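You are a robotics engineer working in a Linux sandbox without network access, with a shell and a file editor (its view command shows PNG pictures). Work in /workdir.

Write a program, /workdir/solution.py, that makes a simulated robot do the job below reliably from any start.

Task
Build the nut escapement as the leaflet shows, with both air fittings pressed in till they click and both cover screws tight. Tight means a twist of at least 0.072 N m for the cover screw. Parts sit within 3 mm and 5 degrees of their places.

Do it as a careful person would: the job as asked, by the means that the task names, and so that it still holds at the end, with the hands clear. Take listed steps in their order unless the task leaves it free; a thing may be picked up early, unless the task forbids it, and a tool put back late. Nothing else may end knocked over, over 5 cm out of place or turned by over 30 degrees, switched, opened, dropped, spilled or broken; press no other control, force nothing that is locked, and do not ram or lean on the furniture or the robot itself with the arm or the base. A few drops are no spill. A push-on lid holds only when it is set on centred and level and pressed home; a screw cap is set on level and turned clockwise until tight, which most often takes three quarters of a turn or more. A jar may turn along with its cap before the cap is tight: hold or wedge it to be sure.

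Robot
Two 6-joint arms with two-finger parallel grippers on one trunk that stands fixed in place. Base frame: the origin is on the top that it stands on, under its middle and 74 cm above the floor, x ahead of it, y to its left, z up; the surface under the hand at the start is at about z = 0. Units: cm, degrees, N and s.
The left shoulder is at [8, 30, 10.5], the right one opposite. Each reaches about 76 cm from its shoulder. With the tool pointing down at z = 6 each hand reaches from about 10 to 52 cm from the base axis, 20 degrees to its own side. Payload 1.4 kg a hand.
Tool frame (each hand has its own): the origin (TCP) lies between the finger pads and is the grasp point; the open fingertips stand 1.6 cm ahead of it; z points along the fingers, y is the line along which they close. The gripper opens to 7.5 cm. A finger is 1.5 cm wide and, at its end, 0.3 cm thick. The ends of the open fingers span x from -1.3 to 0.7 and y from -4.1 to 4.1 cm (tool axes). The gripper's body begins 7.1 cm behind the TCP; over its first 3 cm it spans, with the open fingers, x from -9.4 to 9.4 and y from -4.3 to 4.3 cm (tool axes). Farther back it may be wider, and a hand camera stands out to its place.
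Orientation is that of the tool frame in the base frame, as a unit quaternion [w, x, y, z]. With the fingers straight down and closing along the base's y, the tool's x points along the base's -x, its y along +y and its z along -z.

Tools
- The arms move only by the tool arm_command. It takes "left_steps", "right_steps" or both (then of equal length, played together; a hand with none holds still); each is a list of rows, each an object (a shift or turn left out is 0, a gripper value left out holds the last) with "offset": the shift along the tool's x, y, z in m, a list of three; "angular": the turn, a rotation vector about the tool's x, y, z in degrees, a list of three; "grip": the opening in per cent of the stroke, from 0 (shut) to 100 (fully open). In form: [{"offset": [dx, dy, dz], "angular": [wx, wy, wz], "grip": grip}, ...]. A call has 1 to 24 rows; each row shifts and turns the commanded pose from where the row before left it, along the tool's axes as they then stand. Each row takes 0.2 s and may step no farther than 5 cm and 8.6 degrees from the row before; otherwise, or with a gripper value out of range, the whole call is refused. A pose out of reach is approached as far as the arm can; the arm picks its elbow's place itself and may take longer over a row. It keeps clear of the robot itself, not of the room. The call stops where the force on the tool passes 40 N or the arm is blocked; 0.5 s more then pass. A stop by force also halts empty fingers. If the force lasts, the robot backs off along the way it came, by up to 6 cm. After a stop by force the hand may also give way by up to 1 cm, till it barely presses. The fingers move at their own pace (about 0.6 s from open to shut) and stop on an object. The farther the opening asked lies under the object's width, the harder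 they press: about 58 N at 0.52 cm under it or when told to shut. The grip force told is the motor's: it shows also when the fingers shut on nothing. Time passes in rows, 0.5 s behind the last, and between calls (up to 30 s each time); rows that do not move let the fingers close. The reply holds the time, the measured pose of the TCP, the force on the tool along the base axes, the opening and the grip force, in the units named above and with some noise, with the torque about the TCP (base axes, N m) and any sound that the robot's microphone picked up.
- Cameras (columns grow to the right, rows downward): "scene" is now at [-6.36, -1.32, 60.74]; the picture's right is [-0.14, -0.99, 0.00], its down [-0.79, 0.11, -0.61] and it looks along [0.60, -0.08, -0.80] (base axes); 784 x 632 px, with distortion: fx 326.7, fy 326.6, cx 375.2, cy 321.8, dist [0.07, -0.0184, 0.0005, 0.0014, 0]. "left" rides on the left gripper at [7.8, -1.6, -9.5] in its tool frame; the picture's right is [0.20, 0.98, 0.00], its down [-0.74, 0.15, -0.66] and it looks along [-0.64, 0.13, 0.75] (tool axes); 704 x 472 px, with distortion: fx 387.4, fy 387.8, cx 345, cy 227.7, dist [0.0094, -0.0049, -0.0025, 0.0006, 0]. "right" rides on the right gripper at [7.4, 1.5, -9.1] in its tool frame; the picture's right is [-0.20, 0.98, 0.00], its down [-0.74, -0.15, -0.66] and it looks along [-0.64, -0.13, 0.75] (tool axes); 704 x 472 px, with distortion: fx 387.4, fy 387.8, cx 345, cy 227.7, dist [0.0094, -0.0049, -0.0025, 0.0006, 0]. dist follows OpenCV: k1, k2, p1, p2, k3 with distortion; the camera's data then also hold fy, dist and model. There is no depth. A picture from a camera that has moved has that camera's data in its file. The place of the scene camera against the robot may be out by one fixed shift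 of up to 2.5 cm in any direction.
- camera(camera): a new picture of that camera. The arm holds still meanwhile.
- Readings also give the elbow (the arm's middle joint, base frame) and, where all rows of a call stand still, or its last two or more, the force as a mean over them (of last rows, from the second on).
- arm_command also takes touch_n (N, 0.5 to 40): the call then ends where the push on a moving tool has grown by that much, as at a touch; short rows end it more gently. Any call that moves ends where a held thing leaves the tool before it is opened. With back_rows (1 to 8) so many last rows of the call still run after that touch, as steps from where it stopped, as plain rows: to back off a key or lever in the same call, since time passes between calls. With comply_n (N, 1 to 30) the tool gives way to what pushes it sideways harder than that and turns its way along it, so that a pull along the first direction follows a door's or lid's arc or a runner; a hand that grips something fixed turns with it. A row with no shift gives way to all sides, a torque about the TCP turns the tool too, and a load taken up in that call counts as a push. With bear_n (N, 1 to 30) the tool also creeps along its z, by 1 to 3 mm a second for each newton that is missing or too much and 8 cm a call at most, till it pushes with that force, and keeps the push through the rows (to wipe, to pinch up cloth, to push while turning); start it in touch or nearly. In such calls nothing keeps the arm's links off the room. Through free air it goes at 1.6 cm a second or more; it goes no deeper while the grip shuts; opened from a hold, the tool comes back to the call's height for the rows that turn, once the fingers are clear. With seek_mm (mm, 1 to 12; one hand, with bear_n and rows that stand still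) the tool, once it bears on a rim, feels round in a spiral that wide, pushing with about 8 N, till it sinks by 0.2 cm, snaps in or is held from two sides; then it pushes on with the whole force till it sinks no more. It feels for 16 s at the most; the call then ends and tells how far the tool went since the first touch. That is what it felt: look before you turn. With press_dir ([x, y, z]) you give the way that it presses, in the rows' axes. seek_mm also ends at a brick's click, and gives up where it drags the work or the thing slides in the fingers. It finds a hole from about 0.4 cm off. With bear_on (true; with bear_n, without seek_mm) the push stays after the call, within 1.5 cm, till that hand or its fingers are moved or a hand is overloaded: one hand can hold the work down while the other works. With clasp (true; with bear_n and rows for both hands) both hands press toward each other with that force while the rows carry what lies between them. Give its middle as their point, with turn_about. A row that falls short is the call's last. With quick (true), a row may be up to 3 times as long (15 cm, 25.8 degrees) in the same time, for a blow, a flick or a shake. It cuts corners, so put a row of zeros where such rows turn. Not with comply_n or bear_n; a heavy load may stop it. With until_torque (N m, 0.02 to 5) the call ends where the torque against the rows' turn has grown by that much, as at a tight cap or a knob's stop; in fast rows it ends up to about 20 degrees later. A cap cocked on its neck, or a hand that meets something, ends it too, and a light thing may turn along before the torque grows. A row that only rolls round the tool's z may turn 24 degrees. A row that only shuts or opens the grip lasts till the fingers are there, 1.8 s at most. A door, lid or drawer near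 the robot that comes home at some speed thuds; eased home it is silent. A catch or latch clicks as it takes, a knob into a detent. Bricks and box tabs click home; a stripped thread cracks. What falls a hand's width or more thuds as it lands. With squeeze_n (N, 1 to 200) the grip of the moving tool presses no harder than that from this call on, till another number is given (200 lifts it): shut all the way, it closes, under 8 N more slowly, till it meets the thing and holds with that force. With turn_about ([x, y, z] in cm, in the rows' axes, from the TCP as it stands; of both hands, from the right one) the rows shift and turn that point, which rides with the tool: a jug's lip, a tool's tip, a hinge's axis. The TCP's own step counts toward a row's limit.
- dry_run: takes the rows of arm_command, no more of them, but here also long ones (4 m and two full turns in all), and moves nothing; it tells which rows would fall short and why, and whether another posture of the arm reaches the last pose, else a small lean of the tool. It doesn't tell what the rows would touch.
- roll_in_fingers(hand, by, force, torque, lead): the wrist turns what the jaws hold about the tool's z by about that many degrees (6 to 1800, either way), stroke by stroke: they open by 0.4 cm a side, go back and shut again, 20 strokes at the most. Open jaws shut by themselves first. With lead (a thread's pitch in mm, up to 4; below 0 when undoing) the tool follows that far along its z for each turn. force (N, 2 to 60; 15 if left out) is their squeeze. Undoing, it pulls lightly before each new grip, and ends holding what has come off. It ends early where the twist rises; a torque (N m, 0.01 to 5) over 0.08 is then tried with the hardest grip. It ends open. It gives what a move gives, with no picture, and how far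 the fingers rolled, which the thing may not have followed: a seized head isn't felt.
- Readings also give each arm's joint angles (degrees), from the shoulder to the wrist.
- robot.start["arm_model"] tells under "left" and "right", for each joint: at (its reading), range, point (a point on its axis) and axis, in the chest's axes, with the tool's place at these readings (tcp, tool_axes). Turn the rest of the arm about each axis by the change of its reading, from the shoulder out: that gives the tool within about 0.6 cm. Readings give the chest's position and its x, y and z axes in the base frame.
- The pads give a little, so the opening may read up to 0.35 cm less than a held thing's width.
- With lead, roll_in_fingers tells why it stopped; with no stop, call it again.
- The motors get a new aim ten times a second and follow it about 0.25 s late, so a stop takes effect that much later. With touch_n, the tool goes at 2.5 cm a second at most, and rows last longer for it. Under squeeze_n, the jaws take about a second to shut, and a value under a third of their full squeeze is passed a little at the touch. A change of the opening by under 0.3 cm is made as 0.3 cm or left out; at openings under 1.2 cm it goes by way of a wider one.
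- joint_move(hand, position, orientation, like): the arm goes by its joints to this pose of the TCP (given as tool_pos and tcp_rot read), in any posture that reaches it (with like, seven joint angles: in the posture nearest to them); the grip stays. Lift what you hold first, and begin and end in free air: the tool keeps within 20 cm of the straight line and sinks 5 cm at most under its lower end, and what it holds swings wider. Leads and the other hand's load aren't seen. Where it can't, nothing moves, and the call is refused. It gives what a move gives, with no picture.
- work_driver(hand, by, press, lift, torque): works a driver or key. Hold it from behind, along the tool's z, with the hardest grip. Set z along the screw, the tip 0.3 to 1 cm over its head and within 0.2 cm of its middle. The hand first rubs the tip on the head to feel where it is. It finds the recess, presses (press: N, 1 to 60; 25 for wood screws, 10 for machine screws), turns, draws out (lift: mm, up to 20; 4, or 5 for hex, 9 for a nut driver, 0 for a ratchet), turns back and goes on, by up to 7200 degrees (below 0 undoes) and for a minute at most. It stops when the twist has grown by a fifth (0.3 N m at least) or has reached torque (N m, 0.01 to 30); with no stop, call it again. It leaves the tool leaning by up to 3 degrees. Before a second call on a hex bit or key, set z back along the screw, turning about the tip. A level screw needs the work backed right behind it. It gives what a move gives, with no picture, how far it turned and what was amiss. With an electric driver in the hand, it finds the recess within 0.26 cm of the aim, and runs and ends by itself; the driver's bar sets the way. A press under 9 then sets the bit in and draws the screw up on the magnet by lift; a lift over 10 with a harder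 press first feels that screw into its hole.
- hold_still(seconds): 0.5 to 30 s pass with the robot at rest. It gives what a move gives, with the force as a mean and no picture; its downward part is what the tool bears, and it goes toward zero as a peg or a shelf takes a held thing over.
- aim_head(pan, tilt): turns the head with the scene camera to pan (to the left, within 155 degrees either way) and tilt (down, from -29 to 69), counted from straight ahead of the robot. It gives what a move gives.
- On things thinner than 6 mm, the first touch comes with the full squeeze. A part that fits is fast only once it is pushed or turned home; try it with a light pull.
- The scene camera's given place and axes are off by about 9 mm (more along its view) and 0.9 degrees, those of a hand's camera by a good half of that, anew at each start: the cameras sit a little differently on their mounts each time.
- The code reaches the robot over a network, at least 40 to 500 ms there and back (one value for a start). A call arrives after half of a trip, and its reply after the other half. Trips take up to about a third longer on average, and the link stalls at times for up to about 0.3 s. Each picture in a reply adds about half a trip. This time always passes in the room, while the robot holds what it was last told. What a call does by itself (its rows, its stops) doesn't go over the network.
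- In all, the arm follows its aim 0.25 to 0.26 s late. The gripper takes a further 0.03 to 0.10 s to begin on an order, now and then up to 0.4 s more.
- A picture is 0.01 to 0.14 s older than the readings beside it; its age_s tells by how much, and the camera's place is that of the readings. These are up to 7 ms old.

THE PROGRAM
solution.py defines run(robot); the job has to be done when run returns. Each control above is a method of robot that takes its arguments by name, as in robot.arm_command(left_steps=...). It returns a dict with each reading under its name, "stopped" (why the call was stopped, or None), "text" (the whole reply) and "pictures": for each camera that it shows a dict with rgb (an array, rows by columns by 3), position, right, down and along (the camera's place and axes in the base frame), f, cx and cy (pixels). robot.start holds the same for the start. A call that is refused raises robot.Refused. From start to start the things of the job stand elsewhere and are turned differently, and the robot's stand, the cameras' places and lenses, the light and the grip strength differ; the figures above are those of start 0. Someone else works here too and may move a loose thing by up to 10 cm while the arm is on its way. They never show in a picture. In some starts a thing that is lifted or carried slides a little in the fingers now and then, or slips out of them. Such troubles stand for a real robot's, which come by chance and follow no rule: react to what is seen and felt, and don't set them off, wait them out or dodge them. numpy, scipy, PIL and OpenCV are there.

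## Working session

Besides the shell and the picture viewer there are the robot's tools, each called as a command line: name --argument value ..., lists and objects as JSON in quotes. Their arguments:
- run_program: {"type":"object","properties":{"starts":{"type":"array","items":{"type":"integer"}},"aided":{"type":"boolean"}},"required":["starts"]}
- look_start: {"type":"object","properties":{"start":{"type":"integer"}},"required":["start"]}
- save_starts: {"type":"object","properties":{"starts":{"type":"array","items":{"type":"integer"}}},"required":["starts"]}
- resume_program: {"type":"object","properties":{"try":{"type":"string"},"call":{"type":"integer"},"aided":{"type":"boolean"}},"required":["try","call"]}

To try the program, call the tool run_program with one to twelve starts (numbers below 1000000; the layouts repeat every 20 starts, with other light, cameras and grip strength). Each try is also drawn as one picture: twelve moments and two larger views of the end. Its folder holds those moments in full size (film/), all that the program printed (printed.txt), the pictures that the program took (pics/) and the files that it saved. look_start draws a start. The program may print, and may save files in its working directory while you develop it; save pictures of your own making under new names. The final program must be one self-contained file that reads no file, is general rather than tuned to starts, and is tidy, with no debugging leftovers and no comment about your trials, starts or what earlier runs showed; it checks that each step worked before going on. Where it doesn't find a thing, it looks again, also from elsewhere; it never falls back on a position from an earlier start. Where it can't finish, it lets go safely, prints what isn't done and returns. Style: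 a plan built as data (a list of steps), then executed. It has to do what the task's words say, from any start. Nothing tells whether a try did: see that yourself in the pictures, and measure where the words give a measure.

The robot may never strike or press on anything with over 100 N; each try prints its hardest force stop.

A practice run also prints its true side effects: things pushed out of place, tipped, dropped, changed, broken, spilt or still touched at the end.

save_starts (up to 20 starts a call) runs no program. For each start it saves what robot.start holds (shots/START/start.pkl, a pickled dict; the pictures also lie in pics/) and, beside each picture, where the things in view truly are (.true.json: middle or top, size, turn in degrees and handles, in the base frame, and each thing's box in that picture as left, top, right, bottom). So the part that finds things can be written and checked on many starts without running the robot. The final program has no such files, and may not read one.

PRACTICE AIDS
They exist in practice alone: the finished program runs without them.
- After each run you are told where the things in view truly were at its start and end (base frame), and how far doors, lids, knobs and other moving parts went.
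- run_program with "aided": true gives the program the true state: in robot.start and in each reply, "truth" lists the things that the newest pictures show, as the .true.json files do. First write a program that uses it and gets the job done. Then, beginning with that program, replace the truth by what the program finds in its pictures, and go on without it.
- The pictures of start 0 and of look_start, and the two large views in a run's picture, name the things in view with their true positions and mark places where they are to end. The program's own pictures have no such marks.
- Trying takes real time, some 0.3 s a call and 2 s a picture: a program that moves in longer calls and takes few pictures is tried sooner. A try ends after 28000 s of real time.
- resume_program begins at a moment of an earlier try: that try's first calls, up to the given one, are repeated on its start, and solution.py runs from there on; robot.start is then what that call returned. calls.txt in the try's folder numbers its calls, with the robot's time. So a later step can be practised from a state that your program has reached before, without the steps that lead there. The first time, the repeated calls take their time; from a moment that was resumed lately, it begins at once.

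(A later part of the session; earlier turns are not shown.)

```bash
cd /workdir/dev; wc -l *.py | tail -80 | grep -v ' t[0-9]'; cat e_world.py
```

```text
    20 p7.py
    15 p_lean.py
     8 parse4.py
    41 q1.py
    13 reach.py
    13 rect.py
    19 st.py
     6 truth.py
   141 vis0.py
    91 x_debug.py
  5114 total
from c_vision import *
from d_arm import *


# ---------------------------------------------------------------------------
# The things of the job
# ---------------------------------------------------------------------------

UPRIGHT, ON_REST = np.eye(4), shift(z=1.2)
ON_SIDE = [turn(axis, angle) for axis in (Y, X) for angle in (90, -90)]


def raised(poses, height):
    return shift(z=height) @ poses


def lying(shape, tipped):
    return shift(z=-apply(tipped, shape.corners)[:, 2].min()) @ tipped


def in_stance(shape, placed, stance):
    """The pose in that stance that is most like the given one."""
    middle = apply(placed, shape.middle)
    return flat(*middle[:2], yaw=yaw_of(placed @ inverse(stance))) @ shift(*-apply(stance, shape.middle)[:2]) @ stance


def within(point, reach):
    return lambda spot, margin: norm((spot - point)[:2]) < reach + margin


class Thing:
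    """'period' is the turn about its own z that changes nothing. 'stances' are its usual ways to lie, 'tips' rare ones."""

    def __init__(self, name, shape, period, stances=(UPRIGHT,), tips=(), stands=True, weight=0.0):
        self.name, self.shape, self.period, self.weight = name, shape, period, weight
        self.stances, self.odd_stances = stances, [lying(shape, tip) for tip in tips]
        self.stable = [UPRIGHT] * stands + [stance for stance in (*stances, *self.odd_stances) if tilt_of(stance) > 80]
        self.pose, self.stance, self.last_spot, self.on_base = None, None, None, None
        self.confirmed, self.lifted, self.misses = False, False, []

    @property
    def fitted(self):
        return self.on_base is not None

    @property
    def middle(self):
        return apply(self.pose, self.shape.middle)

    @property
    def spot(self):
        """Where it is or was last known to be, if anywhere."""
        return self.last_spot if self.pose is None else self.middle

    @property
    def top(self):
        return apply(self.pose, self.shape.corners)[:, 2].max()

    def guess(self):
        """The pose, set exactly into the stance that it has; a round thing that lies anyhow is rolled like its stance."""
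        if self.stance is None and self.period <= 60 and tilt_of(self.pose) > 45:
            return max((self.pose @ turn(Z, angle) for angle in range(0, 360, self.period)), key=lambda rolled: rolled[2, 1])
        return self.pose if self.stance is None else in_stance(self.shape, self.pose, self.stance)

    def nearest_turn(self, placed, other):
        """Of the poses that are as good for it as 'placed', the one most like the other."""
        turns = [placed @ turn(Z, angle) for angle in range(0, 360, self.period if self.period > 60 else 1)]
        return max(turns, key=lambda turned: np.trace(turned[:3, :3].T @ other[:3, :3]))

    def sink(self, base, depth):
        self.on_base = shift(z=-depth) @ self.on_base
        self.pose = base.pose @ self.on_base

    def forget(self):
        self.last_spot, self.pose, self.on_base, self.confirmed = self.spot, None, None, False


def make_things():
    """Large and boldly coloured things come first, so that they can't be taken for the small ones."""
    rail, fitting, screw = strip_shape(1.5, 0.97, [0], "grey"), fitting_shape(), screw_shape()
    on_flat, leaning = [lying(fitting, turn(X, 88))], [turn(Y, angle) for angle in (-11, 11, -22, 22)]
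    things = [Thing("base", base_shape(), 360),
              Thing("leaflet", leaflet_shape(), 360),
              Thing("guide", guide_shape(), 180, tips=ON_SIDE[:1]),
              Thing("driver", driver_shape(), 360),
              Thing("plate", strip_shape(4.8, 0.77, span(1.65), "brass"), 180, (ON_REST, UPRIGHT), leaning[:1], weight=3.9),
              Thing("stand", stand_shape(), 360),
              Thing("holder", holder_shape(), 180),
              Thing("first rail", rail, 180, (ON_REST, UPRIGHT), ON_SIDE[2:3] + leaning[:1], weight=1.0),
              Thing("second rail", rail, 180, (ON_REST, UPRIGHT), ON_SIDE[2:3] + leaning[:1], weight=1.0),
              Thing("cover", cover_shape(), 360, (UPRIGHT, ON_REST), leaning + [turn(X, 15), turn(X, -15)]),
              Thing("plate rest", rest_shape(15.0), 180),
              Thing("cover rest", rest_shape(6.0), 180),
              Thing("shuttle", shuttle_shape(), 360, tips=ON_SIDE[:2]),
              Thing("cylinder", cylinder_shape(), 360, tips=ON_SIDE[:2]),
              Thing("sensor", sensor_shape(), 60, tips=[turn(X, 92)]),
              Thing("first fitting", fitting, 60, on_flat, stands=False),
              Thing("second fitting", fitting, 60, on_flat, stands=False),
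              Thing("first screw", screw, 10, [], [turn(X, 87)], stands=False),
              Thing("second screw", screw, 10, [], [turn(X, 87)], stands=False)]
    return {thing.name: thing for thing in things}


def arm_shape(arm, with_hand):
    """The mount and the links of an arm in the base frame, on the large side."""
    x, y, z = arm.shoulder
    joints = [frame[:3, 3] for frame in link_frames(arm.shoulder, arm.links())]
    shape = Shape().box((x - 4.5, x + 4.5), (y - 11, y + 11), (0, 0.5), "dark").rod((x, y, 0), (x, y, z + 5), 6.0, "dark")
    for a, b, radius in zip(joints[1:3 + with_hand], joints[2:5], (5.0, 5.5, 4.5)):
        for start, end in itertools.pairwise(np.linspace(a - 3 * unit(b - a), b + 4 * unit(b - a), 4)):
            shape.rod(start, end, radius, "dark")
    return shape.add(hand_shape(round(arm.opening, 1)), arm.true_pose()) if with_hand else shape


# ---------------------------------------------------------------------------
# Keeping track of where the things are
# ---------------------------------------------------------------------------

GRIPPER_BODY_ROW = 385
NEAR = 11.0
LEVEL = spread_of(0.6, 0.6, 0.05, 0.35, 0.35, 6.0)
LOOSE = spread_of(0.6, 0.6, 0.6, 6.0, 6.0, 6.0)
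ANYHOW = spread_of(0.8, 0.8, 0.8, 13.0, 13.0, 8.0)
FIXED = spread_of(0.03, 0.03, 0.03, 0.1, 0.1, 0.08)
LEVELS = (0.5, 1.2, 1.8, 2.6, 3.5, 4.4)
TABLE = np.stack(np.meshgrid(np.arange(-2.0, 66.0), np.arange(-75.0, 76.0), [0.0], indexing="ij"), axis=-1)[:, :, 0]


class Shot:
    """A picture from an arm's camera or, with no arm, from the scene camera."""

    def __init__(self, data, mat, errors, arms, arm=None):
        self.picture, self.errors, self.arm, self.stated = Picture(data, mat), errors, arm, stated_pose(data)
        self.screens = []
        if arm:
            self.links, self.picture.blind[GRIPPER_BODY_ROW:] = arm.links(), 1
            self.screens.append((jaws_shape(round(arm.opening, 2)), inverse(arm.camera)))
            if arm.held:
                self.screens.append((arm.held.thing.shape, inverse(arm.camera) @ arm.held.pose))
        for other in arms:
            self.picture.blind |= self.picture.silhouette(arm_shape(other, other is not arm), inverse(self.camera()), 2)
        self.blind = np.max([self.picture.blind] + [self.picture.silhouette(*screen, 2) for screen in self.screens], axis=0)
        self.slopes = errors.slopes(self.camera)

    def camera(self, values=None):
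        values = self.errors.values if values is None else values
        if self.arm:
            return self.arm.true_pose(self.links, values) @ self.arm.camera
        return self.stated @ from_twist(values[ERRORS["scene"]])


class Sighting:
    """The fit of a shape that should lie at the guess, give or take the freedom and the errors."""

    def __init__(self, shot, view, guess, freedom, tries=1, start=None, stance=None, is_base=False):
        self.shot, self.view, self.stance, back = shot, view, stance, inverse(shot.camera())
        self.expected = back @ guess
        self.slopes = -carrier(self.expected) @ shot.slopes
        if is_base:
            self.slopes[:, ERRORS["base"]] = np.eye(6)[:, [0, 1, 5]]
        self.prior = self.slopes @ shot.errors.spread @ self.slopes.T + freedom
        if start is None:
            self.match = best_fit([view], self.expected, self.prior, tries)
        else:
            self.match = fit([view], back @ start, self.expected, self.prior, 0.5 * view.scale(back @ start))
        self.change = twist_of(inverse(self.expected) @ self.match.seen)
        self.inner, self.outer, self.palest = view.colouring(self.match.seen)
        self.near = view.scale(self.match.seen) > NEAR
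        self.score = 0.55 * self.match.support + 0.33 * self.inner + 0.12 * self.outer
        self.merit = self.score * (0.75 + 0.25 * self.match.in_sight)
        coloured = self.inner > 0.4 and (not shot.arm or self.palest > (0.2 if self.near else 0.1))
        self.good = self.score > 0.68 and self.match.support > 0.6 and self.match.in_sight > 0.3 and coloured
        self.clear = self.good and self.score > 0.76 and self.match.support > (0.83 if view.shape.radius > 3 else 0.7)

    @property
    def pose(self):
        return self.shot.camera() @ self.match.seen

    def teach(self):
        self.shot.errors.update(self.slopes, self.prior, self.change, self.match.spread)


def planar(freedom, placed):
    """A spread that is told along the table's axes, in the axes of a thing placed so."""
    return carried(freedom, pose(matrix=placed[:3, :3]))


class World:
    def __init__(self, robot):
        self.robot, self.errors, self.things = robot, Errors(), make_things()
        self.arms = [Arm(robot, side, self.errors) for side in ("left", "right")]
        self.base, self.leaflet, self.base_anchor = self.things["base"], self.things["leaflet"], None
        self.holder, self.screws = self.things["holder"], [self.things["first screw"], self.things["second screw"]]
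        self.mats = {name: mat_tone(data["rgb"]) for name, data in robot.start["pictures"].items()}
        self.bare = np.zeros(TABLE.shape[:2], bool)

    def known(self, *without):
        return [thing for thing in self.things.values() if thing.pose is not None and thing not in without]

    def view(self, shot, thing, placed, *without):
        back = inverse(shot.camera())
        eye, middle = shot.camera()[:3, 3], apply(placed, thing.shape.middle)
        screens = [(other.shape, back @ other.pose) for other in self.known(thing, *without)
                   if norm(np.cross(other.middle - eye, unit(middle - eye))) < other.shape.radius + thing.shape.radius]
        return View(shot.picture, thing.shape, shot.screens + screens)

    def taken(self, shot, *without):
        back = inverse(shot.camera())
        layers = [shot.picture.silhouette(thing.shape, back @ thing.pose, 1) for thing in self.known(*without)]
        return np.max(layers + [shot.blind], axis=0)

    def outlines(self, shot, thing):
        """Marks the edges of the other things."""
        back, layer = inverse(shot.camera()), np.zeros_like(shot.blind)
        for other in self.known(thing):
            view = self.view(shot, other, other.pose, thing)
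            for pixel in view.edges(back @ other.pose)[2]:
                cv2.circle(layer, np.round(pixel).astype(int).tolist(), 1 + round(0.12 * view.scale(back @ other.pose)), 1, -1)
        return layer

    def map_table(self, shot):
        """Notes where the picture shows the bare mat."""
        points = apply(inverse(shot.camera()), TABLE.reshape(-1, 3))
        pixels = shot.picture.project(points)
        shown = shot.picture.shows(pixels) & (shot.picture.at(shot.blind, pixels) == 0) & (points[:, 2] > 0.3 * np.linalg.norm(points, axis=1))
        bare = shot.picture.at(shot.picture.colours[COLOUR_INDEX["mat"]], pixels) > 0.3
        shown &= bare | (shot.picture.at(self.taken(shot), pixels) == 0)
        self.bare = np.where(shown, bare, self.bare.ravel()).reshape(self.bare.shape)

    @property
    def sides(self):
        """How far the mat reaches to the right and to the left, where it meets the wall."""
        ys = TABLE[0, self.bare.sum(axis=0) > 10, 1]
        return ys.min(initial=-45.0), ys.max(initial=60.0)

    def on_table(self, spot, margin):
        right, left = self.sides
        return 3 - margin < spot[0] < 68 + margin and right + 3 - margin < spot[1] < left - 3 + margin

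    def gaps(self, thing, placed):
        """How far each point of a thing placed so is from the table and the other things."""
        points = apply(placed, thing.shape.skin[0])
        others = [other for other in self.known(thing) if norm(other.middle - points[0]) < other.shape.radius + 2 * thing.shape.radius]
        return np.min([points[:, 2] + 0.3] + [other.shape.gap(apply(inverse(other.pose), points)) for other in others], axis=0)

    def clashes(self, thing, sighting):
        """Whether the sighting puts the thing partly inside another."""
        placed = sighting.pose if sighting.stance is None else in_stance(thing.shape, sighting.pose, sighting.stance)
        return (self.gaps(thing, placed) < -0.25).mean() > 0.1

    def believable(self, thing, sighting):
        bare_shank = thing not in self.screws or sighting.near and sighting.match.in_sight > 0.7 and sighting.match.support > 0.78
        return sighting.good and bare_shank and not self.clashes(thing, sighting) and sighting.view.borrowed(sighting.match.seen) < 0.45

    def sight(self, shot, thing, guess, stance):
        """Fits a thing in the stance guessed or, where that is clearly better, lying anyhow."""
        view = self.view(shot, thing, guess)
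        best = Sighting(shot, view, guess, LOOSE if stance is None else planar(LEVEL, guess), start=guess, stance=stance)
        if shot.arm and thing.shape.radius > 3 and best.score > 0.5:
            unfit = stance is None or self.clashes(thing, best)
            loose = Sighting(shot, view, best.pose, LOOSE, 4) if unfit or best.score < 0.88 else best
            best = loose if unfit or loose.merit > best.merit + 0.03 else best
        if best.stance is None:
            height = apply(best.pose, thing.shape.middle)[2]
            stance = min((*thing.stances, *thing.stable), key=lambda each: abs(apply(each, thing.shape.middle)[2] - height)
                         + norm(each[2, :3] - best.pose[2, :3]) * (thing.period > 60))
            guess = in_stance(thing.shape, best.pose, stance)
            level = Sighting(shot, view, guess, planar(LEVEL, guess), start=guess, stance=stance)
            if level.merit > best.merit - 0.03 and surprise(level.change, level.prior) < 30 and not self.clashes(thing, level):
                return level
        return best

    def search(self, shot, thing, allowed, stances):
        """The best sighting of a thing in one of the stances on the allowed part of the table, if there is a good one."""
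        search, options = Search(shot.picture, shot.camera(), self.taken(shot, thing), shot.blind), [(0.0, None)]
        for rank, stance in enumerate(stances):
            period = thing.period if tilt_of(stance) < 1 else 360
            for guess in search.candidates(thing.shape, stance, period, allowed, 4):
                sighting = self.sight(shot, thing, guess, None if 3 < tilt_of(stance) < 80 else stance)
                options.append((self.believable(thing, sighting) * (sighting.merit - 0.02 * (rank > 0)), sighting))
        return max(options, key=lambda option: option[0])[1]

    def search_on_top(self, shot, thing, allowed):
        """The best sighting of a thing that has fallen onto others and lies anyhow, if there is a clear one."""
        self.locate_base(shot, False)
        unlike = [other for other in self.known() if other.shape is not thing.shape]
        search, rough = Search(shot.picture, shot.camera(), self.taken(shot, thing, *unlike), shot.blind, self.outlines(shot, thing)), []
        rolled = [lying(thing.shape, turn(X, angle)) for angle in span(35)[:thing.period // 180] if thing.shape.radius > 5.8]
        for level, stance in [*itertools.product(LEVELS, thing.stable), *itertools.product((0.0, 1.8), rolled)]:
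            props = [within(other.middle, other.shape.radius + thing.shape.radius / 2) for other in self.known(thing, self.leaflet)
                     if other.top > level - 0.3 and within(thing.spot, 12.0)(other.middle, other.shape.radius)]

            def propped(spot, margin):
                return allowed(spot, margin) and any(prop(spot, margin) for prop in props)

            for guess in search.candidates(thing.shape, raised(stance, level), thing.period if stance is UPRIGHT else 360, propped, 2):
                rough.append(Sighting(shot, self.view(shot, thing, guess), guess, LOOSE, start=guess))
        for _ in range(2):
            rough = sorted(rough, key=lambda each: -each.merit - 0.1 * self.believable(thing, each))[:3]
            rough += [Sighting(shot, each.view, each.pose, ANYHOW, 10) for each in rough if not each.clear]
        return max((each for each in rough if each.near and each.clear and self.believable(thing, each)
                    and self.gaps(thing, each.pose).min() < 1.0), key=lambda each: each.merit, default=None)

    def seek(self, shot, thing, allowed, wanted, best=None):
        """Searches for a thing as it usually lies and, if it is wanted, in rarer and rarer ways till it shows clearly."""
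        searches = [(0.02, self.search, thing.stances), (0.06, self.search, thing.odd_stances), (0.04, self.search_on_top)]
        if thing in self.screws and self.in_holder(shot, thing):
            return
        for lead, search, *stances in searches[:1 + wanted * (1 + bool(shot.arm and thing.lifted))]:
            other = None if best and best.clear else search(shot, thing, allowed, *stances)
            if other and not (best and best.merit + lead > other.merit):
                best = other
        if best:
            self.accept(thing, best)
        else:
            thing.misses += [thing.middle] if thing.pose is not None and not thing.confirmed else []
            thing.forget()

    def accept(self, thing, sighting):
        if sighting.shot.arm and sighting.stance is not None and sighting.score > 0.85 and thing.shape.radius > 3:
            sighting.teach()
        moved = thing.pose is None or norm((thing.pose - sighting.pose)[:3, 3]) > 0.7
        thing.pose, thing.stance, thing.confirmed = sighting.pose, sighting.stance, sighting.near
        if thing.stance is None and thing.period <= 60 and tilt_of(thing.pose) > 60:
            self.bring_to_rest(thing, sighting.shot)
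        if thing is self.holder and moved:
            for screw, hole in zip(self.screws, self.holes()):
                screw.pose = screw.pose if screw.lifted else hole

    def bring_to_rest(self, thing, shot):
        """A picture hardly tells how far off a small thing is; it lies where it first touches something."""
        ray = unit(thing.middle - shot.camera()[:3, 3])
        for placed in (shift(*ray * distance) @ thing.pose for distance in np.arange(-1.0, 1.2, 0.05)):
            if self.gaps(thing, placed).min() < 0.02 or apply(placed, thing.shape.corners)[:, 2].min() < 0:
                thing.pose = placed
                break

    def holes(self):
        return [self.holder.pose @ shift(x, 0, 0.45) for x in span(2.2)]

    def in_holder(self, shot, screw):
        """Whether the picture shows the screw standing in the holder."""
        if self.holder.pose is not None and self.in_sight(shot, self.holder):
            self.check(shot, self.holder, False)
        if self.holder.pose is not None and shot.arm:
            for hole in sorted(self.holes(), key=lambda each: 0 if screw.spot is None else norm(each[:3, 3] - screw.spot)):
                stands, placed = self.shows(shot, screw, hole)
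                if stands:
                    screw.pose, screw.stance, screw.confirmed = placed, None, False
                    return True
        return False

    def check(self, shot, thing, wanted=True):
        """Looks whether a thing is still about where it was, and forgets it if not."""
        if thing.fitted:
            return self.locate_base(shot) and self.locate_fitted(shot, thing)
        sighting = self.sight(shot, thing, thing.guess(), thing.stance) if thing.confirmed else None
        self.seek(shot, thing, within(thing.middle, 3.0), wanted, sighting if sighting and self.believable(thing, sighting) else None)

    def in_sight(self, shot, thing):
        seen = inverse(shot.camera()) @ thing.pose
        view = self.view(shot, thing, thing.pose)
        return view.scale(seen) > NEAR and view.edges(seen)[4] > 0.45

    def missing(self):
        held = [arm.held.thing for arm in self.arms if arm.held]
        return [thing for thing in self.things.values() if thing.pose is None and thing not in held]

    def find(self, shot, things, wanted=None):
        """Searches the whole picture, but from afar not the spots where a closer look has missed the thing."""
        for thing in things:
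            def allowed(spot, margin):
                missed = not shot.arm and any(within(each, 3.0)(spot, -margin) for each in thing.misses)
                return self.on_table(spot, margin) and not missed

            if thing is wanted or thing not in self.screws:
                self.seek(shot, thing, allowed, thing is wanted)

    def review(self, shot, wanted=None):
        """Brings what is known of the loose things up to date with a hand camera's picture."""
        for thing in self.known(self.base, self.leaflet):
            if thing is wanted or not (thing.fitted or thing in self.screws) and self.in_sight(shot, thing):
                self.check(shot, thing, thing is wanted)
        self.find(shot, self.missing(), wanted)
        self.map_table(shot)

    def blank_spots(self):
        """Points to look at: those with the most table about them that is neither bare nor known come first."""
        blank = ~self.bare
        for thing in self.known():
            blank &= np.linalg.norm(TABLE - thing.middle, axis=2) > thing.shape.radius + 1
        spots = [np.array([x, self.base.middle[1] + y, 0.0]) for x in (16, 32, 47) for y in (-36, -18, 0, 18, 36)]
        return sorted(spots, key=lambda spot: -(blank & (np.abs(TABLE - spot).max(axis=2) < 9)).sum())

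    # -- The base and what is on it -------------------------------------------

    def anchor_base(self, sighting):
        self.base_anchor = flat(*sighting.pose[:2, 3], yaw=yaw_of(sighting.pose))
        self.errors.values[ERRORS["base"]] = 0.0
        self.errors.loosen("base", (4.0, 4.0, 5.0))
        self.take_base(self.sight_base(sighting.shot, sighting.pose))

    def base_guess(self):
        x, y, yaw = self.errors.values[ERRORS["base"]]
        return self.base_anchor @ flat(x, y, yaw=yaw)

    def sight_base(self, shot, start=None):
        guess = self.base_guess()
        return Sighting(shot, self.view(shot, self.base, guess), guess, FIXED, 1, start, is_base=True)

    def take_base(self, sighting):
        sighting.teach()
        self.base.pose = sighting.pose if sighting.shot.arm else self.base_guess()
        for thing in self.known():
            thing.pose = self.base.pose @ thing.on_base if thing.fitted else thing.pose

    def locate_base(self, shot, aimed_at=True):
        sighting = self.sight_base(shot)
        if aimed_at and (sighting.match.support < 0.72 or norm(sighting.change[:3]) > 0.8):
            search = Search(shot.picture, shot.camera(), shot.blind, shot.blind)
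            starts = search.candidates(self.base.shape, UPRIGHT, 360, within(self.base.middle, 9.0), 4)
            sighting = max([sighting] + [self.sight_base(shot, start) for start in starts], key=lambda each: each.merit)
        found = sighting.match.support > 0.55 if aimed_at else sighting.match.support > 0.75 and sighting.match.in_sight > 0.4
        if found:
            self.take_base(sighting)
        return found

    def locate_fitted(self, shot, thing):
        """Measures where within its play a fitted thing lies."""
        view = self.view(shot, thing, thing.pose)
        match = best_fit([view], inverse(shot.camera()) @ thing.pose, spread_of(0.04, 0.04, 0.02, 0.1, 0.1, 0.5))
        if match.support > 0.6:
            self.fix(thing, shot.camera() @ match.seen)

    def fix(self, thing, placed):
        thing.pose, thing.on_base = placed, inverse(self.base.pose) @ placed

    def shows(self, shot, thing, seat):
        """Whether the picture shows the thing in that seat, and else where near it; None if it isn't there."""
        view, back = self.view(shot, thing, seat), inverse(shot.camera())
        snug, loose = (best_fit([view], back @ seat, spread, tries) for spread, tries in
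                       ((spread_of(0.05, 0.05, 0.03, 0.3, 0.3, 0.6 if thing.period > 60 else 20), 3),
                        (spread_of(0.2, 0.2, 0.6, 4.0, 4.0, 4.0 if thing.period > 60 else 20), 8)))
        if snug.support > max(loose.support - 0.1, 0.55) and norm(twist_of(inverse(back @ seat) @ snug.seen)[:3]) < 0.22:
            return True, shot.camera() @ snug.seen
        return False, shot.camera() @ loose.seen if loose.support > 0.7 and view.colouring(loose.seen)[0] > 0.5 else None

    def sits(self, shot, thing, seats):
        """Whether the picture shows the thing in one of the seats; if so it counts as fitted."""
        seat = seats[0] if thing.pose is None else max(seats, key=lambda each: np.trace(each[:3, :3].T @ thing.pose[:3, :3]))
        fits, placed = self.shows(shot, thing, seat)
        thing.forget()
        thing.pose, thing.stance, thing.confirmed = placed, None, placed is not None
        if fits:
            self.fix(thing, placed)
        return fits
```

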